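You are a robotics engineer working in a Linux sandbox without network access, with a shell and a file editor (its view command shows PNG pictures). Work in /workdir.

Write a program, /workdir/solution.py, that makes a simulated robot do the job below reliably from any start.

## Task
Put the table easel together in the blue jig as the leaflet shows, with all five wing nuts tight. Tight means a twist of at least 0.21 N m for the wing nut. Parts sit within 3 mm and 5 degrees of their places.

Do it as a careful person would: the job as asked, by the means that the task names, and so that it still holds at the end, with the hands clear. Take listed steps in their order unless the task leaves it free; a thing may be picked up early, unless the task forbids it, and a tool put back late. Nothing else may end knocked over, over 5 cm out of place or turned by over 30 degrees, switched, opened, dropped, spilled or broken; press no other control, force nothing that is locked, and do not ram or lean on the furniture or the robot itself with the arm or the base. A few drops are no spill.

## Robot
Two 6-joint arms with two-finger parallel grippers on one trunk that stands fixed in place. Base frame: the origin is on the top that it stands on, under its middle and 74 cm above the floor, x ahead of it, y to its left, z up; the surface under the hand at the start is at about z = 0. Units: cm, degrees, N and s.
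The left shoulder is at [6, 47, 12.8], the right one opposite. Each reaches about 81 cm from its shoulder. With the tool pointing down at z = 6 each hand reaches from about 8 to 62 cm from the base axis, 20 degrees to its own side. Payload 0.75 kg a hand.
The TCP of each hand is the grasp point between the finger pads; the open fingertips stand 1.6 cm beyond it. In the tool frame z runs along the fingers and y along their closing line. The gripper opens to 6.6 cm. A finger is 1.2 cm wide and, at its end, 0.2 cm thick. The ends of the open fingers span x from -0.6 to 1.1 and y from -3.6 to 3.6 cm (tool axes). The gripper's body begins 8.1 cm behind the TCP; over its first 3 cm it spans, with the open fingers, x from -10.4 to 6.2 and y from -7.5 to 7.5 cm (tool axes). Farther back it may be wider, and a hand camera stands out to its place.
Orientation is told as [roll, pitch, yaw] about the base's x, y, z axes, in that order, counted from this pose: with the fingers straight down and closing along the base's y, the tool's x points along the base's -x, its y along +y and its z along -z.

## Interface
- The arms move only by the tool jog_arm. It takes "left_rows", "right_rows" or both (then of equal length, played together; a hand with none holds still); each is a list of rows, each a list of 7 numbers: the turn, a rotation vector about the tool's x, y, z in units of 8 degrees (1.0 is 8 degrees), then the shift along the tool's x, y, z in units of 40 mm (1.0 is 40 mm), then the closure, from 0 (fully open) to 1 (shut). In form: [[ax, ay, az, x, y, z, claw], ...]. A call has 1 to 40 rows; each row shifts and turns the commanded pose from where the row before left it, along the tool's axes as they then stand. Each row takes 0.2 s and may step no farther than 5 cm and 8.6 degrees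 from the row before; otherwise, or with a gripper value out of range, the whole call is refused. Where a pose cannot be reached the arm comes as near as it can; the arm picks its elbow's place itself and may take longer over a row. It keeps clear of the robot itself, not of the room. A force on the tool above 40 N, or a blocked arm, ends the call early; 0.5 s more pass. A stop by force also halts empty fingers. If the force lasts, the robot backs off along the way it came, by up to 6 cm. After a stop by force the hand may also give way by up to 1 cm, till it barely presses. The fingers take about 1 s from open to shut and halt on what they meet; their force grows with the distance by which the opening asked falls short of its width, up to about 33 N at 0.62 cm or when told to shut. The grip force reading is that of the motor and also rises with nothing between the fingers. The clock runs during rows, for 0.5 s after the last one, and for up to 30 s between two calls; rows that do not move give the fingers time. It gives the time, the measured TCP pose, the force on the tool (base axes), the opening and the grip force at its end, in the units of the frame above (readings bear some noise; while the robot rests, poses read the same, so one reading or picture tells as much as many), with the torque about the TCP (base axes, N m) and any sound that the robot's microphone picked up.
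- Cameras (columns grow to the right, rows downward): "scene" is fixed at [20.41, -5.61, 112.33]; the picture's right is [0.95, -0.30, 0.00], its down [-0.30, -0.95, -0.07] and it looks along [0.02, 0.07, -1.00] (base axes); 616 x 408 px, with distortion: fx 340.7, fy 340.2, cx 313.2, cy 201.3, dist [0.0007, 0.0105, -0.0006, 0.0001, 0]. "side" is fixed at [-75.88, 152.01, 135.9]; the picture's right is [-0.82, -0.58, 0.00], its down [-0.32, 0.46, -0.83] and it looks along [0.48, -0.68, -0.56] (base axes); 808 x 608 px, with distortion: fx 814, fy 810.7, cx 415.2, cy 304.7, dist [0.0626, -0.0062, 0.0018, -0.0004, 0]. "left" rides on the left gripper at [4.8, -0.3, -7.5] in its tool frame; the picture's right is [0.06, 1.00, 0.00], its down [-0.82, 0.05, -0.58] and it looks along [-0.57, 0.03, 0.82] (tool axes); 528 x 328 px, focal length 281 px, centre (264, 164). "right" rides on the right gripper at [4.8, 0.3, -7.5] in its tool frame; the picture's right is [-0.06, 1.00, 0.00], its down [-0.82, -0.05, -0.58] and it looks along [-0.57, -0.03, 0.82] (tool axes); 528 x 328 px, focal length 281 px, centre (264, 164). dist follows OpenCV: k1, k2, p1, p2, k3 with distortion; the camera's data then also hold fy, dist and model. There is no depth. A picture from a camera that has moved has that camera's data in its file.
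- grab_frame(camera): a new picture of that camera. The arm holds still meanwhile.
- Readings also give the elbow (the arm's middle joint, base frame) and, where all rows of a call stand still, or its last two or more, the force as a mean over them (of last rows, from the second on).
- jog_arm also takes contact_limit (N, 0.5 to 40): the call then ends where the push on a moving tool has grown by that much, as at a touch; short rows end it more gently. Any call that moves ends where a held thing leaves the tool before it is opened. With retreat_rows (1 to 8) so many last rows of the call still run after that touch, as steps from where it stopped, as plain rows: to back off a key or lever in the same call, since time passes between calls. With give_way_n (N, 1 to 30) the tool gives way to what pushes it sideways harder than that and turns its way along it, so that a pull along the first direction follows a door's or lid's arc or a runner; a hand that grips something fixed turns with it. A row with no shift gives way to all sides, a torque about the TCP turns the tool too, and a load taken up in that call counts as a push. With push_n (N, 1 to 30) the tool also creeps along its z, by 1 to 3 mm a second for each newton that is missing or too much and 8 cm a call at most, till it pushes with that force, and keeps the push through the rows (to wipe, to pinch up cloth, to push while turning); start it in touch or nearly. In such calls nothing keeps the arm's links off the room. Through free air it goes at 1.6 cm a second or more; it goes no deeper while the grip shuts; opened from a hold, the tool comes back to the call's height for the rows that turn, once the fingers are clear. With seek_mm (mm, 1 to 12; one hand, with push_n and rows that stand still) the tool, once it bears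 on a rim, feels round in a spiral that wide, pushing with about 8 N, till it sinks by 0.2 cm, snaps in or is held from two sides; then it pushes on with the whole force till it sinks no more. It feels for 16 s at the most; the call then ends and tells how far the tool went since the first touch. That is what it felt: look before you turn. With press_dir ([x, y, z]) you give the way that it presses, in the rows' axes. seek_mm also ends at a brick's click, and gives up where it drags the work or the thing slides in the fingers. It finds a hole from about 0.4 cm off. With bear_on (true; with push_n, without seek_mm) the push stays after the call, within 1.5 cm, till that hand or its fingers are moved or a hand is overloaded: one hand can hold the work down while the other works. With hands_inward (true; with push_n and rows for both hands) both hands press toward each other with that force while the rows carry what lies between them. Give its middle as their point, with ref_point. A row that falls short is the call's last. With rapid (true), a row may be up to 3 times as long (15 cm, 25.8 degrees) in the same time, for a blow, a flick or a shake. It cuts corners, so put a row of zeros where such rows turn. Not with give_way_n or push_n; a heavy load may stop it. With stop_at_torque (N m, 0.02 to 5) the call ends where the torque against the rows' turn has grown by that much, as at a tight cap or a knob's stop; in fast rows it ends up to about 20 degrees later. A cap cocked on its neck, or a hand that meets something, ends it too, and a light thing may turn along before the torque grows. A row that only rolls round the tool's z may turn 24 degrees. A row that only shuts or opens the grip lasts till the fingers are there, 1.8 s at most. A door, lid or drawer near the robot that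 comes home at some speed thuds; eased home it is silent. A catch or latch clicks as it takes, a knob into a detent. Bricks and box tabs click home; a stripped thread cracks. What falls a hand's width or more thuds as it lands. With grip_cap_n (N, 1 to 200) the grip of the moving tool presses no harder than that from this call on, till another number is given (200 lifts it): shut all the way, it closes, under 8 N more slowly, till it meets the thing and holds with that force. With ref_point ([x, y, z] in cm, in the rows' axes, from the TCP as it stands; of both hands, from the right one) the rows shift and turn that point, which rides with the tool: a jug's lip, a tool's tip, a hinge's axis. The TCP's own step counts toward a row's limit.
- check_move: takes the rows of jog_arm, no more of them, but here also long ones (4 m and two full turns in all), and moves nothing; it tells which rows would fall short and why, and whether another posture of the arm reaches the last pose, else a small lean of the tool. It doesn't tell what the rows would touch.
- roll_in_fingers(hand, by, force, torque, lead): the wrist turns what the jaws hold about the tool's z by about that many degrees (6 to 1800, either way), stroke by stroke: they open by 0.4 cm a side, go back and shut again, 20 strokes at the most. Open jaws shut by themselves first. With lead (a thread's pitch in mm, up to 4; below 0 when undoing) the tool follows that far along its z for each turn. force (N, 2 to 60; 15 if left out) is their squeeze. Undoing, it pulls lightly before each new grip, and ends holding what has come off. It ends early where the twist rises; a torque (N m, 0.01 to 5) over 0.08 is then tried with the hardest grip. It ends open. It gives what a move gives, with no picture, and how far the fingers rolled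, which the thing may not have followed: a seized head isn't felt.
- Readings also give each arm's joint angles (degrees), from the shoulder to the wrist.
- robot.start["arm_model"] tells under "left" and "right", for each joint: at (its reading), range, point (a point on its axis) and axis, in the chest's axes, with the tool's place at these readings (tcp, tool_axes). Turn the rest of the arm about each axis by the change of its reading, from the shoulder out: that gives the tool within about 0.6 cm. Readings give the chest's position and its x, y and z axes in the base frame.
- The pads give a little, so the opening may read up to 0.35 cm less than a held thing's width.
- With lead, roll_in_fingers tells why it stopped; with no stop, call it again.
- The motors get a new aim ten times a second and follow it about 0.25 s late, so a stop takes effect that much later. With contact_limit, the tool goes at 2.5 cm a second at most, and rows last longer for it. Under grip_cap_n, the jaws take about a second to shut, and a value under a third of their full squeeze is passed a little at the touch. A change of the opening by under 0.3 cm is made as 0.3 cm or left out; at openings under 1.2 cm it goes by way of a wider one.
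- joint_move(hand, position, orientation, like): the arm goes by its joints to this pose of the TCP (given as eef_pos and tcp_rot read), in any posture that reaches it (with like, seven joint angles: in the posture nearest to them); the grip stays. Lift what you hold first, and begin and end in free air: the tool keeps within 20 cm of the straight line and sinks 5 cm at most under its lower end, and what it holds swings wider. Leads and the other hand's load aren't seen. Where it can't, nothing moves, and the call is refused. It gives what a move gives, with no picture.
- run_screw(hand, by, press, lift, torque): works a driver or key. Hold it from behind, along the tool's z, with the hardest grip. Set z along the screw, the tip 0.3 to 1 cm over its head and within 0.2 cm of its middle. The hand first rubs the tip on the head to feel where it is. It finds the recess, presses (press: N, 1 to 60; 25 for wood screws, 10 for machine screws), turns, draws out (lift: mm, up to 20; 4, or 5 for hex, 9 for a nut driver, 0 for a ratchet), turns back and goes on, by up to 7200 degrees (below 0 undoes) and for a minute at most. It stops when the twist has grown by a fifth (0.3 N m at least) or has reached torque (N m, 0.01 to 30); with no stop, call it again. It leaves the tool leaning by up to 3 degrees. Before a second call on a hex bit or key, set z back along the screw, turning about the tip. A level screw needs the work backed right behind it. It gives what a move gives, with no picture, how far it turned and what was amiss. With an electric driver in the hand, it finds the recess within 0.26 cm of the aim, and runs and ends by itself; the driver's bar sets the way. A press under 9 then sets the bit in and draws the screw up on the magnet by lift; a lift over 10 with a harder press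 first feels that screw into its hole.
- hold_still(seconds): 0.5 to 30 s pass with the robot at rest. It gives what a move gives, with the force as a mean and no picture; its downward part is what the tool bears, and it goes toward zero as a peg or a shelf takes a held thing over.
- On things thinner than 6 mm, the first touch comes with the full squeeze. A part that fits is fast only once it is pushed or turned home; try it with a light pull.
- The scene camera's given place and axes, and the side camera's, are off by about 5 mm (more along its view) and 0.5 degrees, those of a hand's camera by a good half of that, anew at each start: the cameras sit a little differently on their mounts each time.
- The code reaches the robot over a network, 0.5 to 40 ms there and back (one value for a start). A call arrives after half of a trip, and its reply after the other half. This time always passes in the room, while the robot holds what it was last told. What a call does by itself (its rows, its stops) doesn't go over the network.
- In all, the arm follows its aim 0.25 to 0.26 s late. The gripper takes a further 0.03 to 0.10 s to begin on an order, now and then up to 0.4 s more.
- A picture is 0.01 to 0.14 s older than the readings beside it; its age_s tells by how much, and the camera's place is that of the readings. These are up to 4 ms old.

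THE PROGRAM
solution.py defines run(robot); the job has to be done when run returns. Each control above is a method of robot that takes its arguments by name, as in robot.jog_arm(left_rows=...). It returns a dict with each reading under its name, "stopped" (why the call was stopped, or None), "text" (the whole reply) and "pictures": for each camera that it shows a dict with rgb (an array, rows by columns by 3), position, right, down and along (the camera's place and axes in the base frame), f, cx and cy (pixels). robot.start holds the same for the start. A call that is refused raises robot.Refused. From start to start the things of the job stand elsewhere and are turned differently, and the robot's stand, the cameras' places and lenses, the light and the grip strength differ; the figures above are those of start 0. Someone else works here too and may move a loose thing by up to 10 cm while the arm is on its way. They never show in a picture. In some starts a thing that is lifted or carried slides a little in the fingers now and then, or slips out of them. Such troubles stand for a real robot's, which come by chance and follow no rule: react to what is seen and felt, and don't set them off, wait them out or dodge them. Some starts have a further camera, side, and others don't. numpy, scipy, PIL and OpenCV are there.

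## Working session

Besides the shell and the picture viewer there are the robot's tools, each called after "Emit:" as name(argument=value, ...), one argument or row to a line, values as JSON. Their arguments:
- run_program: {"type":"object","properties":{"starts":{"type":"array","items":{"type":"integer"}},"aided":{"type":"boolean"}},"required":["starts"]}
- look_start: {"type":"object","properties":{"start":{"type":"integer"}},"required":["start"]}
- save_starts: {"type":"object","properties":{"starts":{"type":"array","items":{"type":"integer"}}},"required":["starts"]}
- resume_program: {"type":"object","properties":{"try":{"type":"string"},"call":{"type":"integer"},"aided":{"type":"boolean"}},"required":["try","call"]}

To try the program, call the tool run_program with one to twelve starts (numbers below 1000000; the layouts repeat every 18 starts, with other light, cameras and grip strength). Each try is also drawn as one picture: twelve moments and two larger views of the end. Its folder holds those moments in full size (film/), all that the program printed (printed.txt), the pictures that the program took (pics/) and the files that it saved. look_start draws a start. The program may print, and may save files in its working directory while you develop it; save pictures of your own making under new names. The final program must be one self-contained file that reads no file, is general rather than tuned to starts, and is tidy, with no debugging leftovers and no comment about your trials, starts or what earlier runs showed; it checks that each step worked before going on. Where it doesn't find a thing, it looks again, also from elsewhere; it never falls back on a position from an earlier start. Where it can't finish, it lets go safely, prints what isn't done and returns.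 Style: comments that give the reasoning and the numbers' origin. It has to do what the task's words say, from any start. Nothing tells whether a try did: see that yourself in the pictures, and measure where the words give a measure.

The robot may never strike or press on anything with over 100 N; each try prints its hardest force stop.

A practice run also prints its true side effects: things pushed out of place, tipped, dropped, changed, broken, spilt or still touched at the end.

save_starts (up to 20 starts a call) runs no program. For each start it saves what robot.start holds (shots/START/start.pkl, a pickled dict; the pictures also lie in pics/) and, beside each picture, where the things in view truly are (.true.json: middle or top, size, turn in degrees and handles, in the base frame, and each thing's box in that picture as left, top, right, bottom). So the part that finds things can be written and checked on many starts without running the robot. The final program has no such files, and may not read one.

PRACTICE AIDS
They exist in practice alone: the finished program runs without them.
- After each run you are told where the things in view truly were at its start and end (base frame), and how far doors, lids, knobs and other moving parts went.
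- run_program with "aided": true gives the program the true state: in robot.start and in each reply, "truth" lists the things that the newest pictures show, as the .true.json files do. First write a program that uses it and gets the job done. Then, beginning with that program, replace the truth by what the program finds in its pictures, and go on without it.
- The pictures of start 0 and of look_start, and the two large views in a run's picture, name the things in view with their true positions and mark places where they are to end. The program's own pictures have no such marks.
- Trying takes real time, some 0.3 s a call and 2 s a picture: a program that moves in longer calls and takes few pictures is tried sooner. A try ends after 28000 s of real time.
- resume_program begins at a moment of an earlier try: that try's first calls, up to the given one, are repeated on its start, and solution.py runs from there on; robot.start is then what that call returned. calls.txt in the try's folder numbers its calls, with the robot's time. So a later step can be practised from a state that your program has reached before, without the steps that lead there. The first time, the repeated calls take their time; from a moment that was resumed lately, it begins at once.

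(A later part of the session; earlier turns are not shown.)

```bash
cd /workdir; cat src/70_job.py
```

```text
# ------------------------------------------------------------------ the job

# The wrist works a nut between these angles of its joint. With the fingers as a
# fork round the wings, 45 degrees of such a stroke are play, which leaves half a turn.
STROKE = -60 * DEG, 165 * DEG
FORK, PAST_WINGS = 1.5, 4.4      # openings: just wider than a nut's body, and clear of its wing tips
TIGHT = 0.4                      # N m as read: the 0.21 asked, plus the wrist's friction and as much again as margin
ENTERS = 0.2                     # a nut sinks this far over its stud before the thread takes


class Job(Hands):
    def stud(self, kind, side):
        """The foot of a rail's peg: side is 1 for the left one, 0 for the middle one and -1 for the right one."""
        rail = next(thing for thing in self.built if thing.kind == kind)
        spacing, height = (LEDGE_STUD, LEDGE_HEIGHT) if kind == "ledge" else (HEAD_STUD, RAIL_HEIGHT)
        return app(rail.T, (side * spacing * np.sign(rail.T[:3, 0] @ self.jig.T[:3, 1]), 0, height))

    def inspect(self, arm, seat):
        """Measure the part just let go against the jig, from two sides, and count it as built if it is in its seat."""
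        part, long = self.part, self.part.kind in LONG_PARTS
        part.T = self.jig.T @ seat
        self.loose.append(part)
        arm.gape = OPEN
        views = []
        for s in (-1, 1):
            point = app(part.T, part.shape.middle + X * s * 0.6 * part.shape.radius * long)
            views.append(arm.glance(point, 20, arm.bearing(point) + s * 35 * DEG, 10, row=80) if long else
                         arm.glance(point, 16, arm.bearing(point) + s * 45 * DEG, -12, row=130, floor=12))
        for view in views:
            view.T = inv(self.sight_jig(view)) @ view.T
        part.T = self.jig.T @ seat
        doubt = (0.2, 0.2, 0.3, 1, 2, 1) if long else (0.1, 0.1, 0.3, 2, 2, 15 if part.kind == "nut" else 0.1)
        fit = Fit([(view, part) for view in views], self.world(), doubt, (10, 6, 4, 3, 2, 2))
        ends = np.outer([part.shape.corners[:, 0].min(), part.shape.corners[:, 0].max()], X) * long
        off = norm(app(part.T, ends) - app(self.jig.T @ seat, ends)).max()
        note("placed", part, views[0], fit, off=off, gap=gap(part.T, self.jig.T @ seat), second=dump(views[1]), tr=tr(part.kind, part.middle))
        if fit.score < 0.4 or off > 0.4:
            raise Trouble(f"the {part.kind} is not in its seat")
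        self.forget(part)
        if part.kind != "nut":
            part.T = self.jig.T @ seat
        self.built.append(part)
        self.part = self.taken_at = None

    def build(self, kind, goals, depth):
        self.fetch(kind, goals)
        arm, seat = self.hold.arm, inv(self.jig.T) @ self.hold.goal
        # The fingers may reach below a washer; it then drops the rest of the way down its stud.
        drop = max(0, 0.1 - app(self.hold.G, FINGERTIP)[:, 2].min()) if kind == "washer" else 0
        self.set_down(raised(seat, drop), depth - drop)
        self.let_go(4)
        self.inspect(arm, seat)

    def rail(self, kind):
        x, z = (LEDGE_X, PLATE) if kind == "ledge" else (HEAD_X, RISER)
        self.build(kind, [self.jig.T @ level(x, 0, z, s * 90 * DEG) for s in (1, -1)], 0.9)

    def slat(self, kind, side):
        head, foot, below = self.stud("head rail", side), self.stud("ledge", side), SLAT * (kind == "prop")
        self.build(kind, [raised(level(*head, heading(head - foot)), below)], (STUD if side else LONG_STUD) - below)

    def washer(self):
        point = self.stud("head rail", 0) + Z * (SLAT + LEAF)
        self.build("washer", [level(*point, yaw) for yaw in np.arange(24) * 15 * DEG], LONG_STUD - SLAT - LEAF)

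    def twist(self, arm):
        """The torque with which the tool's turning is resisted."""
        return -arm.torque @ arm.T[:3, 2]

    def tighten(self, arm, posture):
        """Go on slowly from where the torque began to rise. Gives whether the nut is tight."""
        # The stop has dropped the aim's lead, which holds the soft joints up.
        arm.follow([tool_of(arm.side, np.r_[posture[:5], joints_of(arm.side, arm.aim)[5]])])
        for _ in range(8):
            angle = joints_of(arm.side, arm.aim)[5] + 6 * DEG
            if self.twist(arm) > TIGHT or angle > HIGHEST[5] - 2 * DEG:
                break
            arm.play(arm.rolling(angle, 3.1 * DEG) + arm.gripping(arm.gape))
        return self.twist(arm) > TIGHT

    def screw(self, arm, travel):
        """Run the nut that is held on its stud down by travel, and tighten it."""
        nut = self.part
        # The fingertips stay just above where the nut's underside starts, and higher if they sweep aslant.
        tips = app(self.hold.G, (0, 0, TIP))[2]
        place = arm.T[:3, 3] + Z * (0.05 + 0.015 * (180 - tilt(arm.T)) - tips)
        # The first stroke, still gripping and pressing, starts the thread.
        arm.play(arm.rolling(min(STROKE[1], joints_of(arm.side, arm.aim)[5] + 200 * DEG), 12 * DEG))
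        arm.follow([arm.nudged(Z * arm.pressed)])
        nut.T = arm.T @ inv(self.hold.G)
        self.hold = None
        arm.grip(FORK)
        # The pitch is 1 mm, so 20 strokes make a centimetre.
        for stroke in range(round(20 * travel) + 10):
            if stroke:
                step = 0.6 * (place - arm.T[:3, 3])
                arm.play(arm.gripping(PAST_WINGS) + arm.rows([arm.nudged(step)]) + arm.rolling(STROKE[0]) + arm.gripping(FORK))
            posture = joints_of(arm.side, arm.aim)
            stopped = arm.play(arm.rolling(STROKE[1]), stop_at_torque=0.15)
            if stopped or stroke % 5 == 0: note("stroke", k=stroke, st=str(stopped)[:30], p=arm.T[:3, 3] - place, M=self.twist(arm), F=arm.force[2], op=arm.opening, q5=joints_of(arm.side, arm.read)[5] / DEG)
            if (stopped or self.twist(arm) > 0.15) and self.tighten(arm, posture):
                break
        else:
            raise Trouble("the nut does not get tight")
        note("tight", k=stroke, M=self.twist(arm), p=arm.T[:3, 3] - place)
        wings = heading(arm.T[:3, 0]) + 45 * DEG
        arm.grip(PAST_WINGS)
        arm.withdraw(4)
        return wings

    def nut(self, rail, side):
        foot = self.stud(rail, side)
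        top, stack = (STUD, SLAT) if side else (LONG_STUD, SLAT + LEAF + WASHER)
        goals = [level(*foot + Z * (top - ENTERS), yaw) for yaw in np.arange(24) * 15 * DEG]
        self.fetch("nut", goals)
        arm, start = self.hold.arm, inv(self.jig.T) @ self.hold.goal
        self.set_down(start, ENTERS)
        wings = self.screw(arm, top - ENTERS - stack)
        self.inspect(arm, level(*start[:2, 3], foot[2] + stack, wings - heading(self.jig.T[:3, 0])))

    def prepare(self):
        self.calibrate(self.right)
        self.survey(self.right, "rail board", ("ledge", "head rail"))
        self.calibrate(self.left)
        self.survey(self.left, "leg board", ("leg", "mast", "prop"))

    def steps(self):
        """The leaflet's steps in their order."""
        return [("the ledge", self.rail, "ledge"), ("the head rail", self.rail, "head rail"),
                ("the right leg", self.slat, "leg", -1), ("the left leg", self.slat, "leg", 1),
                ("the mast", self.slat, "mast", 0), ("the prop", self.slat, "prop", 0), ("the washer", self.washer),
                ("the ledge's right nut", self.nut, "ledge", -1), ("the head rail's right nut", self.nut, "head rail", -1),
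                ("the middle nut", self.nut, "head rail", 0), ("the ledge's left nut", self.nut, "ledge", 1),
                ("the head rail's left nut", self.nut, "head rail", 1)]

    def attempt(self, name, step, *arguments):
        """Do a step, and after a mishap look again and do it anew. Gives whether it is done."""
        for attempt in range(7):
            try:
                if attempt:
                    self.recover()
                step(*arguments)
                return True
            except Trouble as trouble:
                note("TROUBLE", step=name, why=str(trouble)[:110])
                print(f"{name}: {trouble}")
        return False
```

```bash
cd /workdir; cat src/60_handle.py
```

```text
# ------------------------------------------------------------------ ways to hold things

WIDTH = {"ledge": 2.0, "head rail": 2.2, "leg": 2.0, "mast": 2.2, "prop": 1.8, "washer": 2 * WASHER_RADIUS, "nut": 2 * NUT_BODY}
CARRY = 8.8      # a carried part's underside stays this high: above the tallest stud with its nut
AROUND = np.arange(12) * 30 * DEG


@dataclass(eq=False)
class Hold:
    """One way to hold a part. G is the tool's pose in the part's frame; the lower the cost, the safer the hold."""
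    G: np.ndarray
    width: float
    cost: float
    firm: bool = True            # whether the pads square the part up, so that its pose in the hand is known
    arm: Arm = None
    opening: float = OPEN        # of the fingers on their way down
    goal: np.ndarray = None      # the part's pose at the end of the move

    def plus(self, cost, **changes):
        return replace(self, cost=self.cost + cost, **changes)


def cheapest(holds):
    return min(holds, key=lambda hold: hold.cost, default=None)


def pinch(point, yaw, lean):
    """The tool pose with the pads over a point and their lowest corners at its height, the camera looking toward yaw.

    A negative lean (degrees, about the closing line) lowers the camera's side of the hand."""
    R = hanging(yaw) @ turn(Y * lean * DEG)
    T = pose(point - R @ (TIP_X - 0.48 * np.clip(lean / 40, -1, 1), 0, TIP), R)
    return raised(T, point[2] - app(T, FINGERTIP)[:, 2].min())


def holds_across(kind, places, yaws, leans):
    """Holds across a rail or slat; the first place and an upright hand are best."""
    height = 1.9 if kind == "ledge" else 0.25      # clear of the jig's guides, or of what a slat lies on
    return [Hold(pinch(np.array([x, 0, height]), yaw, lean), WIDTH[kind], 0.1 * abs(x - places[0]) + (lean / 40) ** 2)
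            for x in places for yaw in yaws for lean in leans]


def seating_holds(kind):
    """The holds in which a part can be put into its seat while the camera sees both."""
    if kind in ("ledge", "head rail"):
        return [hold for yaw, s in ((0, 1), (np.pi, -1))
                for hold in holds_across(kind, s * np.array([1.0, -0.5, 2.5]), (yaw,), (0, -10, 10, -20, 20, -30))]
    if kind in LONG_PARTS:
        places = (-10, -12, -8, -14) if kind == "prop" else (LEG_HOLE if kind == "leg" else MAST_HOLE) + np.array([2.5, 1.5, 4])
        return holds_across(kind, places, (0,), (0, -10, 10, -20))
    if kind == "washer":
        # On its stand the fingers can go down past it on both sides; elsewhere they go down to the ground.
        return [Hold(pinch(Z * height, yaw, lean), WIDTH[kind], cost + (lean / 20) ** 2) for lean in (0, -8, 8, -15, 15)
                for height, yaws, cost in ((-0.3, (0, np.pi), 0), (0, AROUND, 1.5)) for yaw in yaws]
    # A nut is held by its body, with the wrist's axis through its wings, so that rolling the wrist turns it.
    holds = []
    for yaw in (0, np.pi):
        for lean in (0, -4, 4, -7, 7, -10, 10, -13, 13):
            T = pinch(np.zeros(3), yaw, lean)
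            holds.append(Hold(moved(T, -app(T, (0.1, 0, TIP - 1)) * (1, 1, 0)), WIDTH[kind], (lean / 8) ** 2 + 3 * (abs(lean) > 10)))
    return holds


def shifting_holds(part, ground):
    """Any holds that will do for laying a part somewhere else as it is."""
    if part.kind in LONG_PARTS and tilt(part.T) < 45:
        return holds_across(part.kind, part.shape.middle[0] + np.array([0, -3, 3, -6, 6, -9]), (0, np.pi), (0, -15, 15, -30))
    if part.kind in LONG_PARTS:
        # A rail on its side is taken by its top and bottom faces, beside its middle peg.
        body = part.shape.solids[0]
        flat = pose(body.middle, turn(X * -90 * DEG * np.sign(part.T[2, 1])))
        return [Hold(flat @ pinch(np.array([x, 0, z]), yaw, lean), 2 * body.middle[2], 0.1 * abs(x) + z + 1 + (lean / 40) ** 2)
                for x in (-2.2, 2.2, -4, 4) for z in (-0.7, -0.3, 0.1, 0.4) for yaw in (0, np.pi) for lean in (0, -15, 15)]
    holds = []
    for yaw in heading(part.T[:3, 0]) + np.arange(24) * 15 * DEG:
        # A nut is pinched best along its wings or across them, and round its body; else toward one wing.
        skew = abs(np.sin(2 * (yaw - heading(part.T[:3, 0])))) * (part.kind == "nut")
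        line, along = turn(Z * yaw)[:, 1], turn(Z * yaw)[:, 0]
        spread = (part.corners - part.middle) @ line
        for off in (0, -0.7, 0.7) if part.kind == "nut" else (0,):
            point = part.middle + line * (spread.max() + spread.min()) / 2 + along * off
            for rise, lean in ((rise, lean) for rise in (0, 0.3, 0.6, 1.1) for lean in (0, -15, 15, -30, 30)):
                if ground + rise < part.corners[:, 2].max() - 0.25 and (rise == 0 or abs(lean) < 20):
                    T = pinch(np.r_[point[:2], ground + rise], yaw, lean)
                    holds.append(Hold(inv(part.T) @ T, np.ptp(spread), 2 * skew + 3 * abs(off) + 2 * rise + (lean / 30) ** 2, False))
    return holds


def righting_holds(part, ground, leans=(0, 15, 25, 30, 35, -15, -30, -40, -46, -52)):
    """Holds along the x axis of a part that lies on its side, about which the hand can then swing it upright.

    The gripper's body lets the hand lean by 35 degrees to one side and by 55 to the other."""
    if part.kind != "nut":
        foot = Z * (part.shape.solids[0].corners[:, 2].max() + 0.22)
        return [Hold(pinch(foot, yaw, lean), 0.5, (lean / 60) ** 2, False)
                for yaw in (np.pi / 2, -np.pi / 2) for lean in (30, 40, 45, -40, -48, -55)]
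    point, yaw = np.r_[app(part.T, Z * WING_TIP[1])[:2], ground], heading(np.cross(part.T[:3, 0], Z))
    return [Hold(inv(part.T) @ pinch(point, yaw + swing, lean), 2 * WING_TIP[0], (lean / 40) ** 2, False)
            for swing in (0, np.pi) for lean in leans]


# ------------------------------------------------------------------ moving things

class Hands(Bench):
    def __init__(self, robot):
        super().__init__(robot)
        self.part = self.hold = None      # what is being worked on, and how it is held
        self.taken_at = None              # the tool's pose when it last closed on a part
        self.mishaps = []                 # such poses that did not work out

    # -------------------------------------------------------------- planning

    def with_arms(self, holds):
        return [replace(hold, arm=arm) for hold in holds for arm in self.arms]

    def strain(self, hold, places, lift=3):
        """How awkward the hold is with the part at each of a stack of places, and up to lift above them."""
        poses = places @ hold.G
        strain = hold.arm.strain(poses, hold.width + 1.2)
        k = np.flatnonzero(strain < np.inf)
        strain[k[hold.arm.strain(raised(poses[k], lift), hold.width + 1.2, 2) == np.inf]] = np.inf
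        return strain

    def takes(self, part, holds):
        """The best of the holds for taking the part where it lies, each with an opening that its neighbours allow."""
        found, relief = [], Relief(self.world(part))
        for hold in sorted(holds, key=lambda hold: hold.cost):
            T = part.T @ hold.G
            if found and hold.cost > found[0].cost + 3:
                break
            if norm(T[:2, 3] - SHOULDER[hold.arm.side][:2]) > 75 or relief.headroom(app(T, both_fingers(LOWER_BLADE, hold.width))) < -0.12:
                continue
            for play, margin, cost in ((1.8, 0.4, 0), (1.2, 0.4, 0.3), (1.2, 0.2, 0.8), (0.8, 0.2, 1.3), (0.8, 0, 2.5)):
                if relief.headroom(app(T, both_fingers(LOWER_BLADE, hold.width + play)), margin) > -0.12:
                    cost += self.strain(hold, part.T[None])[0]
                    cost += sum(norm(gap(T, other) * (1, 1, 1, 8, 8, 8)) < 1.5 for other in self.mishaps)
                    found += [hold.plus(cost, opening=hold.width + play)] * int(cost < np.inf)
                    break
        return sorted(found, key=lambda hold: hold.cost)[:12]

    def delivers(self, holds, goals, costs, lift=3):
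        """Those of the holds that can bring the part to one of the goals, each with its best goal."""
        totals = [costs + self.strain(hold, goals, lift) for hold in holds]
        return [hold.plus(total.min(), goal=goals[total.argmin()]) for hold, total in zip(holds, totals) if total.min() < np.inf]

    def berths(self, part, relief):
        """Level poses (cost, pose) of a long part's middle where it is borne on both sides and has nothing in its way."""
        low, high = part.shape.corners.min(0) - part.shape.middle, part.shape.corners.max(0) - part.shape.middle
        own = np.array(box(np.arange(low[0] - 1.5, high[0] + 1.5, 0.4), np.linspace(low[1] - 1.5, high[1] + 1.5, 9), (0,)))
        spread = np.minimum(0.25 * (high - low), 3)[:2]
        places = [(0, 0), (-19, 0), (-21, 0)] + [(x, s * y) for x in (0, 6, -6) for y in (25, 30, 35, 40) for s in (1, -1)]
        for x, y in places:
            for yaw in (90, -90) if y == 0 else (0, 90, 180, -90):
                T = self.jig.T @ level(x, y, 0, yaw * DEG)
                heights = relief.under(app(T, own))
                bearing = own[heights > heights.max() - 0.15, :2]
                if (bearing.min(0) < -spread).all() and (bearing.max(0) > spread).all() and self.room.on_table(app(T, own)).all():
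                    yield norm(T[:3, 3] - part.middle) / 40, raised(T, heights.max())

    def clearings(self, part, relief, arms):
        """Level poses (cost, pose) for a small part on flat ground in reach of all the arms.

        The best have room for it to tumble and for a leaning hand, and lie at an easy reach."""
        points = Plan((8, -50), (55, 50), 2).at(0).reshape(-1, 3)
        points[:, 2] = relief.under(points)
        reach = np.max([norm(points[:, :2] - SHOULDER[arm.side][:2]) for arm in arms], 0)
        drops, bumps = ([abs(relief.under(points, s * r) - points[:, 2]) > 0.1 for r in radii]
                        for s, radii in ((-1, (1.8, 3)), (1, (2.4, 4, 6))))
        walled = 1 - self.room.open_at(points[:, None] + np.array(disc(0, 6, 13))).mean(1)
        way = norm(points - part.middle)
        cost = drops[1] + 1.0 * bumps[1] + 0.5 * bumps[2] + 4 * walled + ((reach - 34) / 20) ** 2 + way / 40
        cost[drops[0] | bumps[0] | (relief.under(points, 4) > points[:, 2] + 2.6) | ~self.room.on_table(points + 3 * X) | (way < 3)] = np.inf
        return [(cost[k], level(*points[k], yaw)) for k in np.argsort(cost)[:50] for yaw in AROUND if cost[k] < np.inf]

    def best_shift(self, part, holds, stances, onward=()):
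        """The cheapest hold, with its goal, for laying a part down elsewhere in one of the stances (cost, turn).

        If there are onward holds, the part must then lie so that one of those can take it."""
        relief, found = Relief(self.world(part)), []
        stances = [(cost, pose(-R @ part.shape.middle * (1, 1, 0) - Z * (part.shape.corners @ R.T)[:, 2].min(), R))
                   for cost, R in stances]
        for arm in self.arms:
            own = self.takes(part, [replace(hold, arm=arm) for hold in holds])
            spots = own and list(self.berths(part, relief) if part.kind in LONG_PARTS else
                                 self.clearings(part, relief, [arm, min(onward, key=lambda hold: (hold.cost, hold.arm is not arm)).arm] if onward else [arm]))
            if spots:
                costs, goals = map(np.array, zip(*((a + b, spot @ stance) for a, spot in spots for b, stance in stances)))
                if onward:
                    costs += np.min([hold.cost + self.strain(hold, goals) for hold in onward], 0)
                found += self.delivers(own, goals, costs)
        return cheapest(found)

    def plan_shift(self, part, onward):
        """How to bring a part nearer to being taken to its seat: stand it up, hand it over or lay it in the open."""
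        ground = min(part.corners[:, 2].min(), Relief(self.world(part)).under(part.middle, 0.4))
        if tilt(part.T) < 25:
            holds = shifting_holds(part, ground) + (seating_holds(part.kind) if part.kind == "nut" else [])
            return self.best_shift(part, holds, [(0, np.eye(3))], onward) or self.best_shift(part, holds, [(0, np.eye(3))])
        # Let go at up to 50 degrees, a nut rights itself; the ledge at up to 28.
        rests = (0, 15, 25, 32, 39) if part.kind == "nut" else (0, 10, 18)
        stances = [((rest / 25) ** 2, turn(X * rest * DEG * np.sign(part.T[2, 1]))) for rest in rests]
        hold = self.best_shift(part, righting_holds(part, ground), stances) if abs(part.T[2, 0]) < 0.25 else None
        if hold and hold.cost < 4:
            return hold
        # Laid in the open first, it is easier to stand up.
        holds = shifting_holds(part, ground)
        as_it_is = [(0, turn(Z * -heading(part.T[:3, 0])) @ part.T[:3, :3] if part.kind == "nut" else
                     turn(X * 90 * DEG * np.sign(part.T[2, 1])))]
        easy = self.with_arms([replace(hold, cost=0) for hold in righting_holds(part, ground, (30, -46))])
        rough = self.best_shift(part, holds, as_it_is, easy) or self.best_shift(part, holds, as_it_is)
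        return hold if hold and not (rough and rough.cost + 3 < hold.cost) else rough

    # -------------------------------------------------------------- doing

    def pick(self, part, hold):
        arm, small = self.use(hold.arm), part.kind not in LONG_PARTS
        self.taken_at = part.T @ hold.G
        arm.gape = hold.opening
        arm.travel(raised(self.taken_at, 4.5), CARRY + 3)
        if not self.refit(arm.see(), part):
            self.forget(part)
            raise Trouble(f"the {part.kind} is no longer where it was")
        T = part.T @ hold.G
        # Small parts lie so low that the fingers go down until they touch the ground.
        grounded = small and Relief(self.world(part)).headroom(app(T, both_fingers(FINGERTIP, hold.opening))) < 0.15
        short = arm.sink(raised(T, -0.35 * grounded), 0.5 + 0.2 * grounded, 0.12 if small else 0.2) - 0.35 * grounded
        if short > 0.55:
            raise Trouble(f"the fingers met something {short:.1f} cm too high beside the {part.kind}")
        arm.grip(0)
        note("gripped", part, short=short, opening=arm.opening, miss=arm.miss(T), pressed=arm.pressed, F=arm.force[2])
        # The pads give by up to 0.35 cm.
        if not (hold.width - 0.45 < arm.opening < hold.width + 0.2 if hold.firm else arm.opening > 0.06):
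            raise Trouble(f"the fingers did not close on the {part.kind}")
        # The pads turn the part square to themselves and take it to the middle; the rest stays as it was.
        slip = gap(inv(T) @ raised(arm.T, -short * grounded), np.eye(4))
        hold.G = hold.G @ moved(np.eye(4), slip * (1, 0, 1, 0, 1, 0))
        self.forget(part)
        self.hold, self.taken_at = hold, arm.T
        arm.withdraw(3)

    def carry(self, goal):
        """Bring the held part to goal, low over everything else."""
        arm, there = self.hold.arm, goal @ self.hold.G
        load = app(inv(self.hold.G), self.part.shape.corners)
        height = CARRY + max(T[2, 3] - app(T, load)[:, 2].min() for T in (arm.T, there))
        arm.travel(there, height, load, 2.5)

    def let_go(self, lift=3):
        hold, self.hold = self.hold, None
        self.part.T = hold.arm.T @ inv(hold.G)
        hold.arm.grip(max(hold.arm.opening + 1.3, hold.opening * (not hold.firm)))
        hold.arm.withdraw(lift)

    def lay(self, goal):
        """Put the held part down at goal. One that is to right itself is let go just short of the ground."""
        arm, part = self.hold.arm, self.part
        self.carry(raised(goal, 2))
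        beyond = 0.2 if self.hold.firm else -0.05
        short = arm.sink(raised(goal, -beyond) @ self.hold.G, 0.2, 0.3)
        note("laid", part, short=short - beyond, pressed=arm.pressed, opening=arm.opening, F=arm.force[2])
        self.let_go()
        part.T = raised(part.T, beyond - short)
        if tilt(goal) < 45 and abs(goal[2, 0]) < 0.01:
            part.T = level(*part.T[:2, 3], part.corners[:, 2].min(), heading(part.T[:3, 0]))
        self.loose.append(part)

    def fetch(self, kind, goals):
        """Take a part of this kind in a hold that can bring it to one of the goals, after shifting it if need be."""
        onward = self.delivers(self.with_arms(seating_holds(kind)), np.array(goals), 0, 2.5 if kind == "nut" else 4)
        if not onward:
            raise Trouble(f"no hand reaches the {kind}'s seat")
        self.part = self.locate(kind, [T[:3, 3] for T in self.mishaps])
        for _ in range(6):
            part = self.part
            direct = cheapest(self.takes(part, onward)) if tilt(part.T) < 25 else None
            shift = None if direct and direct.cost < max(4, cheapest(onward).cost + 2.5) else self.plan_shift(part, onward)
            hold = direct if direct and not (shift and shift.cost < direct.cost) else shift
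            if not hold:
                self.taken_at = part.T
                raise Trouble(f"no hand can take the {kind} as it lies")
            note("plan" if hold is direct else "shift", part, arm=hold.arm.side, cost=hold.cost, at=hold.G[:3, 3], lean=180 - tilt(part.T @ hold.G), then=180 - tilt(hold.goal @ hold.G), rest=tilt(hold.goal), to=app(hold.goal, part.shape.middle), w=hold.width, open=hold.opening)
            self.pick(part, hold)
            if hold is direct:
                return
            self.lay(hold.goal)
            self.last_seen[kind] = part.T[:3, 3]
            self.part = self.examine(part) if kind == "nut" else self.locate_washer() if kind == "washer" else part
            if not self.part:
                raise Trouble("the nut has rolled away")
        raise Trouble(f"the {kind} does not come to lie as it should")

    def feel_hold(self, view):
        """Measure how the part sits between the fingers. The pads fix it across; it may have slid or tipped along them."""
        hold, part = self.hold, self.part
        spin = 5 if part.kind == "nut" else 0.7
        tips = 2 if part.kind in LONG_PARTS else 4
        for wide in (1, 3):
            part.T = view.tool @ inv(hold.G)
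            radii = (12, 8, 6, 4, 3, 2) if part.kind in LONG_PARTS else (8, 6, 4, 3, 2, 2)
            fit = Fit([(view, part)], self.world(), (0.3 * wide, 0.05, 0.15 * wide, 0.7, tips * wide, spin),
                      (24, 18) * (wide > 1) + radii, view.tool[:3, :3])
            note("held", part, view, fit, marks=fit.marks, G=gap(inv(view.tool) @ part.T, inv(hold.G)))
            if fit.score > 0.45:
                hold.G = inv(part.T) @ view.tool
                return
        raise Trouble(f"the {part.kind} does not sit in the fingers as it should")

    def sighted(self, seat):
        """The tool pose that puts the held part in its seat (a pose in the jig's frame), by a new picture of both."""
        view = self.hold.arm.see()
        self.feel_hold(view)
        return self.sight_jig(view, [self.part]) @ self.jig.T @ seat @ self.hold.G

    def set_down(self, seat, depth):
        """Lower the held part into its seat; depth is how far it sinks once it meets its studs or guides."""
        arm, kind = self.hold.arm, self.part.kind
        self.carry(raised(self.jig.T @ seat, depth + 2.6))
        for _ in range(6):
            arm.sink(raised(self.sighted(seat), depth + 1), 0, 0.3)
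            T = self.sighted(seat)
            if not arm.reaches(T, arm.opening, 1):
                break
            short = arm.sink(raised(T, -0.2), depth + 0.2, 0.09 if kind in LONG_PARTS else 0.07) - 0.2
            note("lowered", self.part, short=short, miss=arm.miss(T), force=arm.force, pressed=arm.pressed)
            # A nut sinks too little for its height to tell, so a picture must show it on the stud's axis.
            aside = norm(arm.miss(self.sighted(seat))[:2]) if kind == "nut" else 0
            if kind == "nut": note("aside", aside=aside, tr=tr("wing nut", self.part.middle))
            if short < max(0.45, depth - 1) and aside < 0.15:
                return
            arm.withdraw(depth + 3.2 - short)
        raise Trouble(f"the {kind} does not go into its seat")

    def recover(self):
        """After a mishap: put back what is still held, free the hands, and look at the place afresh."""
        if self.taken_at is not None:
            self.mishaps.append(self.taken_at)
        place = self.part.middle if self.part else self.jig.middle
        if self.hold:
            place = self.hold.arm.T[:3, 3]
            try:
                self.hold.arm.grip(0)
                if self.hold.arm.opening > 0.06:
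                    self.hold.arm.withdraw(2)
                    self.lay(self.taken_at @ inv(self.hold.G))
                    place = self.part.middle
            except Trouble as trouble:
                print("While putting it back:", trouble)
        if self.part:
            self.last_seen[self.part.kind] = place
        self.free_hands()
        self.review(*self.round_view(place))

    def free_hands(self):
        self.part = self.hold = self.taken_at = None
        for arm in self.busy:
            arm.grip(min(OPEN, max(arm.gape, arm.opening + 1.2)))
            arm.withdraw(3)
```

```bash
cd /workdir; cat src/40_arm.py
```

```text
# ------------------------------------------------------------------ arms

# What must stay clear, in the tool frame: the gripper's body as the task gives
# it, with 1 cm more for the camera block on its -x side, and the wrist behind it.
BODY = np.vstack([np.vstack([corners, Solid(corners, BLACK, 2.5).edges[:, :3]])
                  for corners in (box((-11.4, 6.2), (-3, 3), (-8.1, -13)), box((-4, 4), (-7.5, 7.5), (-8.1, -13)),
                                  box((-4.5, 4.5), (-4.5, 4.5), (-13, -24)))])


def hand_points(opening):
    return np.vstack([BODY, both_fingers(BLADE, opening)])


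class Trouble(Exception):
    """A step did not work; whoever catches this looks again or gives up."""


class Unreachable(Trouble):
    """The arm has no posture for what was asked; nothing has moved."""


class Room:
    """The free space. The bench's corner and the leaflet lie at fixed distances from where the jig was set out."""

    def __init__(self, things):
        self.jig = np.array([25.0, 0])     # the tightest case, until the jig has been seen
        self.things, self.charted, self.chart = things, None, None

    @property
    def relief(self):
        state = [thing.T.tobytes() for thing in self.things()]
        if state != self.charted:
            self.charted, self.chart = state, Relief(self.things())
        return self.chart

    def open_at(self, points):
        """Which points are clear of the walls, the slanting leaflet, the arms' feet and the camera's pole."""
        x, y, z = np.moveaxis(points, -1, 0)
        jig_x, jig_y = self.jig
        behind = np.where(abs(y - jig_y) < 32, jig_x + 18.5 + 0.5 * z, jig_x + 39)
        return (y > jig_y - 55.5) & (x < behind) & (np.hypot(x, y) > 6.5 - 2.3 * ramp(z, 7, 10)) & (np.hypot(x - 6, abs(y) - 47) > 7.5)

    def on_table(self, points):
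        """Which points lie over open table; the floor beyond its edges is as warm in colour as wood."""
        return self.open_at(points) & (points[..., 0] > 3) & (points[..., 1] < self.jig[1] + 60)

    def spares_arm(self, side, q, opening, margin=0.0):
        """Whether a posture keeps the elbow off the side wall, and the hand off the arm's own foot.

        Near its foot an arm leans back; its elbow is about 5 cm thick. The robot
        keeps the hand 1.5 cm off the foot, a cone 20 cm wide and 8 cm high."""
        points = app(tool_of(side, q), hand_points(opening))
        foot = np.where(points[..., 2] < 9.5, 11.3 - 0.07 * points[..., 2], 7.5)
        return ((elbow_of(side, q)[..., 1] > self.jig[1] - 50.6 + margin)
                & (norm(points[..., :2] - SHOULDER[side][:2]) > foot + margin).all(-1))


class Arm:
    """One arm. Poses given to it and by it are true poses, corrected by its calibration."""

    def __init__(self, robot, side, room):
        self.robot, self.side, self.room = robot, side, room
        self.offsets, self.shift = np.zeros(6), np.zeros(3)   # of the joints' zeros, and of the arm's foot
        self.take(robot.start)
        self.aim = self.read
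        self.given_mount = self.mount = inv(self.read) @ View(robot.start["pictures"][side], self.opening).read
        self.gape = min(self.opening, OPEN)       # the opening that is asked for
        self.cast = None                          # how red this arm's camera shows grey
        self.pressed = 0.0                        # how far the last descent's aim went on after the touch

    def take(self, reply):
        roll, pitch, yaw = np.array(reply[self.side + "_tcp_rot"]) * DEG
        self.read = pose(reply[self.side + "_eef_pos"], turn(Z * yaw) @ turn(Y * pitch) @ turn(X * roll) @ DOWN)
        self.opening = reply[self.side + "_opening"]
        self.force, self.torque = np.array(reply[self.side + "_force"]), np.array(reply[self.side + "_ft_torque"])

    def as_true(self, T):
        return pose(self.shift) @ tool_of(self.side, joints_of(self.side, T) + self.offsets)

    def as_read(self, T):
        return tool_of(self.side, self.joints(T))

    def joints(self, T):
        return joints_of(self.side, pose(-self.shift) @ T) - self.offsets

    @property
    def T(self):
        return self.as_true(self.read)

    def strain(self, poses, opening, margin=5):
        """How awkward each of a stack of poses is: near the joints' ends, or with the gripper's body near the ground.

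        It is infinite where the arm cannot go, keeping margin degrees from those ends."""
        q = self.joints(poses)
        play = np.minimum(q - LOWEST, HIGHEST - q) / DEG
        strain, k = np.full(len(poses), np.inf), np.flatnonzero((play > margin).all(1) & (poses[:, 2, 2] < -np.cos(57 * DEG)))
        k = k[self.room.open_at(app(poses[k], hand_points(opening))).all(1)]
        k = k[self.room.spares_arm(self.side, q[k], opening, 0.2)]
        headroom = self.room.relief.headroom(app(poses[k], BODY), 1)
        strain[k] = np.where(headroom > 0.7, 2 * (ramp(-play[k], -25, 0) ** 2).sum(1) + ramp(-headroom, -2.2, -0.7), np.inf)
        return strain

    def reaches(self, T, opening, margin=5):
        return self.strain(T[None], opening, margin)[0] < np.inf

    # -------------------------------------------------------------- moving

    def rows(self, aims):
        """Rows that take the tool through these aims, which are poses as read."""
        rows = []
        for aim in aims:
            step, self.aim = inv(self.aim) @ aim, aim
            rows.append([*map(float, np.r_[turn_of(step) / DEG / 8, step[:3, 3] / 4, 1 - self.gape / OPEN])])
        return rows

    def play(self, rows, **options):
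        """Gives why the arm stopped early, or None."""
        for first in range(0, len(rows), 40):
            try:
                reply = self.robot.jog_arm(**{self.side + "_rows": rows[first:first + 40]}, **options)
            except self.robot.Refused as refusal:
                raise Trouble(f"the {self.side} arm refused a move: {refusal}")
            self.take(reply)
            stopped = reply["stopped"] or ("out of reach" if "out of reach" in reply["text"] else None)
            if stopped:
                self.aim = self.read     # a stop drops the command
                return stopped
        return None

    def gripping(self, opening):
        """A row that only works the fingers."""
        self.gape = opening
        return [[0, 0, 0, 0, 0, 0, float(1 - opening / OPEN)]]

    def rolling(self, angle, per_row=23 * DEG):
        """Rows that only roll the wrist, to this angle of its joint."""
        by = angle - joints_of(self.side, self.aim)[5]
        count = int(abs(by) / per_row) + 1
        self.aim = self.aim @ pose(R=turn(Z * by))
        return [[0, 0, float(by / count / DEG / 8), 0, 0, 0, float(1 - self.gape / OPEN)]] * count

    def follow(self, aims):
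        stopped = self.play(self.rows(aims) + self.gripping(self.gape))
        if stopped:
            raise Trouble(f"the {self.side} arm was stopped: {stopped}")

    def way(self, start, end, step):
        """Aims from start to end: the place goes straight, the axes as the joints take them, so no joint wraps."""
        q0, q1 = joints_of(self.side, start), joints_of(self.side, end)
        fine = np.linspace(0, 1, 25)
        axes = [tool_of(self.side, q0 + s * (q1 - q0))[:3, :3] for s in fine]
        swing = max(norm(turn_of(a.T @ b)) for a, b in zip(axes, axes[1:])) * 24 / DEG
        n = int(np.ceil(max(norm(end[:3, 3] - start[:3, 3]) / step, swing / 7.5, 1)))
        # Half steps at both ends ease the start and the stop.
        shares = (np.arange(n) + 0.5) / n if n > 2 else np.arange(1, n) / n
        return [pose(start[:3, 3] + s * (end[:3, 3] - start[:3, 3]), tool_of(self.side, q0 + s * (q1 - q0))[:3, :3])
                for s in shares] + [end]

    def eased(self, T):
        """The pose as read, shifted level along the arm until the arm can take it."""
        wrist = T[:3, 3] - T[:3, 2] * HAND - SHOULDER[self.side]
        out = unit(wrist * (1, 1, 0))
        T = moved(T, -out * max(0, norm(wrist[:2]) - np.sqrt(max(0, 59.9 ** 2 - wrist[2] ** 2))))
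        for _ in range(80):
            q = joints_of(self.side, T)
            if q[2] < HIGHEST[2] - DEG and self.room.spares_arm(self.side, q, max(self.gape, self.opening)):
                break
            T = moved(T, out * 0.2)
        return T

    def course(self, poses, step):
        """The aims that lead through these poses."""
        aims = [self.eased(self.as_read(poses[0]))]
        for before, T in zip(poses, poses[1:]):
            if not np.allclose(before, T):
                aims += map(self.eased, self.way(aims[-1], self.eased(self.as_read(T)), step))
        return aims

    def faults(self, route, points):
        """At how many of a route's aims a joint would pass its range, or these points of the tool would touch."""
        aims = np.array(self.course(route, 3))
        q, swept = joints_of(self.side, aims), app(self.as_true(aims), points)
        return (3 * ((q < LOWEST) | (q > HIGHEST)).any(1).sum() + (~self.room.open_at(swept).all(1)).sum()
                + (self.room.relief.headroom(swept, 1) < 0.6).sum())

    def travel(self, T, height, load=np.zeros((0, 3)), step=3.5):
        """Up to at least this height, across, and down to T. load lists points of what the tool carries.

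        Where the direct way would touch something, the tool goes higher, or does its turning over open ground."""
        here, points = self.as_true(self.aim), np.vstack([hand_points(self.gape), load])
        best = np.inf, None
        for yard, lift in ((0, 0), (0, 3), (18, 0), (33, 0), (18, 4), (33, 4), (0, 7)):
            start, end = (raised(P, max(0, height + lift - P[2, 3])) for P in (here, T))
            over = self.room.jig[0] - 3, np.sign(SHOULDER[self.side][1]) * yard, max(start[2, 3], end[2, 3])
            route = [start, pose(over, start[:3, :3]), pose(over, end[:3, :3]), end] if yard else [start, end]
            best = min(best, (self.faults(route, points), route), key=lambda entry: entry[0])
            if best[0] == 0:
                break
        if best[0]: note("route", faults=int(best[0]), n=len(best[1]), why=why_route(self, best[1], points))
        self.follow(self.course([here, *best[1], T], step))

    def miss(self, T):
        """The step that the tool still has to make to T, by the readings."""
        return gap(self.as_read(T), self.read)

    def nudged(self, step):
        """The aim for a small step from where the tool is. It moves by the same joint angles, so it keeps its lead."""
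        change = joints_of(self.side, moved(self.read, step)) - joints_of(self.side, self.read)
        return self.eased(tool_of(self.side, np.clip(joints_of(self.side, self.aim) + change, LOWEST + DEG, HIGHEST - DEG)))

    def withdraw(self, distance):
        heights = np.linspace(0, distance, int(distance / 0.7) + 2)[1:]
        self.follow([self.nudged(Z * height) for height in heights])

    def correction(self, T):
        """The sideways and turning step toward T, less what is too small for the sticking joints to follow."""
        miss = self.miss(T)
        out = unit((T[:3, 3] - SHOULDER[self.side]) * (1, 1, 0))
        along = out * (miss[:3] @ out)
        parts = (along, 0.02), (miss[:3] * (1, 1, 0) - along, 0.025), (miss[3:5], 0.5 * DEG), (miss[5:], 0.08 * DEG)
        along, across, tip, swing = (part * max(0, 1 - slack / (norm(part) + 1e-9)) for part, slack in parts)
        step = np.r_[along + across, tip, swing]
        return step / max(1, norm(step[:3]) / 1.5, norm(step[3:]) / DEG / 5)

    def sink(self, T, meet=0.0, within=0.1, press=4):
        """Come down onto T, steering until the height meet above it. Gives how far above T the tool ends.

        The soft joints rest millimetres off their aim, but keep that lead while
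        they go on one way; so the steps shrink toward the meeting and never go
        back. A touch is told by the upward force passing that of friction by press."""
        friction, waits, behind = 4.0, 0, 0.0
        for _ in range(70):
            miss = self.miss(T)
            height = -miss[2]
            if height < 0.05 or behind > 1.8 or (behind > 0.2 and self.force[2] > friction + press):
                break
            step = self.correction(T) * (0.8 if height > meet + 1 else 0.55 if height > meet - 0.1 else 0)
            down = max(0.14, 0.27 * (height - meet - 0.3)) if height > meet - 0.3 else min(0.25, height + 0.05)
            if 0 < height - meet < 0.5 and norm(miss[:2]) > within and waits < 4:
                down, waits = 0.03, waits + 1
            self.follow([self.nudged(step - np.r_[0, 0, down, 0, 0, 0])])
            gone = height + self.miss(T)[2]
            behind = max(0, behind + 0.8 * down - gone)
            if gone > 0.6 * down and height > meet + 0.4:
                friction = max(friction, self.force[2])
        self.pressed = behind / 0.8
        return -self.miss(T)[2]

    def grip(self, opening):
        self.play(self.gripping(opening))

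    # -------------------------------------------------------------- seeing

    def see(self):
        view = View(self.robot.grab_frame(camera=self.side)["pictures"][self.side], self.opening)
        view.cast = self.cast
        self.settle_view(view)
        return view

    def settle_view(self, view):
        view.place(self.as_true(view.read @ inv(self.given_mount)), self.mount)

    def calibrate_mount(self, views):
        """Find the camera's true place on the hand from the fingers' outline, which all pictures share."""
        fingers = Thing("fingers", np.eye(4), blade_outline())
        for view in views:
            view.T, view.open = self.given_mount, np.ones_like(view.open)
        fit = Fit([(view, fingers) for view in views], [], (0.2, 0.2, 0.2, 0.1, 0.1, 0.1), (24, 20, 14, 10, 6, 4, 3, 2))
        self.mount = inv(fingers.T) @ self.given_mount
        for view in views:
            self.settle_view(view)
        return fit.score

    def sighting(self, view, jig, fit):
        """What a view with the jig fitted in it says: the joints' angles, the camera's pose in the jig's frame, its weight."""
        lever = np.eye(6)
        lever[:3, 3:] = np.cross(view.T[:3, 3] - jig.middle, np.eye(3))
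        # Constant zero errors leave about 0.7 mm and 0.15 degrees of a camera's pose unexplained.
        spread = lever @ np.linalg.inv(fit.information) @ lever.T + np.diag([0.07] * 3 + [0.15 * DEG] * 3) ** 2
        return joints_of(self.side, view.read @ inv(self.given_mount)), inv(jig.T) @ view.T, np.linalg.cholesky(np.linalg.inv(spread)).T

    def calibrate_joints(self, sightings, jig, jig_is_known):
        """Find the joints' zero errors that make all sightings agree, and the jig's place if it is new. Gives their misfit."""
        # The first arm sets the frame; the second one's foot may stand a centimetre or two off in it.
        scale = np.r_[np.array([1, 1, 1, 2.5, 2.5, 2.5]) * DEG,
                      (1.5, 1.5, 0.3, 0, 0, 0) if jig_is_known else (0, 0, 0.3, 5, 5, 0.3)]
        flat = level(*jig.T[:2, 3], 0, heading(jig.T[:3, 0]))

        def unpack(x):
            offsets, shift, (dx, dy, yaw) = np.split(x * scale, (6, 9))
            return offsets, shift, moved(flat, np.array([dx, dy, 0, 0, 0, yaw]))

        def misfit(x):
            offsets, shift, T = unpack(x)
            return np.concatenate([x] + [weight @ gap(T @ camera, pose(shift) @ tool_of(self.side, q + offsets) @ self.mount)
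                                         for q, camera, weight in sightings])

        solution = least_squares(misfit, np.zeros(12), loss="soft_l1", f_scale=2)
        self.offsets, self.shift, jig.T = unpack(solution.x)
        return np.sqrt(np.mean(solution.fun[12:] ** 2))

    def viewpoint(self, point, R, distance, row=100):
        """The tool pose with axes R whose camera sees the point at this distance, mid-picture in this row."""
        sight = app(self.mount, unit(np.array([0, (row - 164) / 281, 1])) * distance)
        return pose(point - R @ sight, R)

    def glance(self, point, distance, yaw, pitch=0, roll=0, row=100, floor=14):
        """Picture a point from the reachable pose nearest to the one wished for (pitch and roll in degrees)."""
        point = np.asarray(point, float)
        sideways = np.cross(unit((point - SHOULDER[self.side]) * (1, 1, 0)), Z)
        changes = sorted(box((0, 1, -1, 2, -2, 3, -3), (0, 1, -1, 2, -2, 3, -3, 4, -4), (0, 1, 2, -1, -2)), key=lambda c: np.dot(c, c))
        for swing, lean, nearer in changes:
            R = hanging(yaw + swing * 20 * DEG, sideways * lean * 8 * DEG) @ turn(np.array([roll, pitch, 0]) * DEG)
            T = self.viewpoint(point, R, distance * (1 - 0.1 * nearer), row)
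            tips = app(T, both_fingers(BLADE, self.gape))
            if self.reaches(T, self.gape) and self.room.relief.headroom(tips, 2) > 1.5:
                self.travel(T, floor)
                return self.see()
        raise Unreachable(f"the {self.side} camera cannot look at {np.round(point)}")

    def bearing(self, point):
        return heading(point - SHOULDER[self.side])
```

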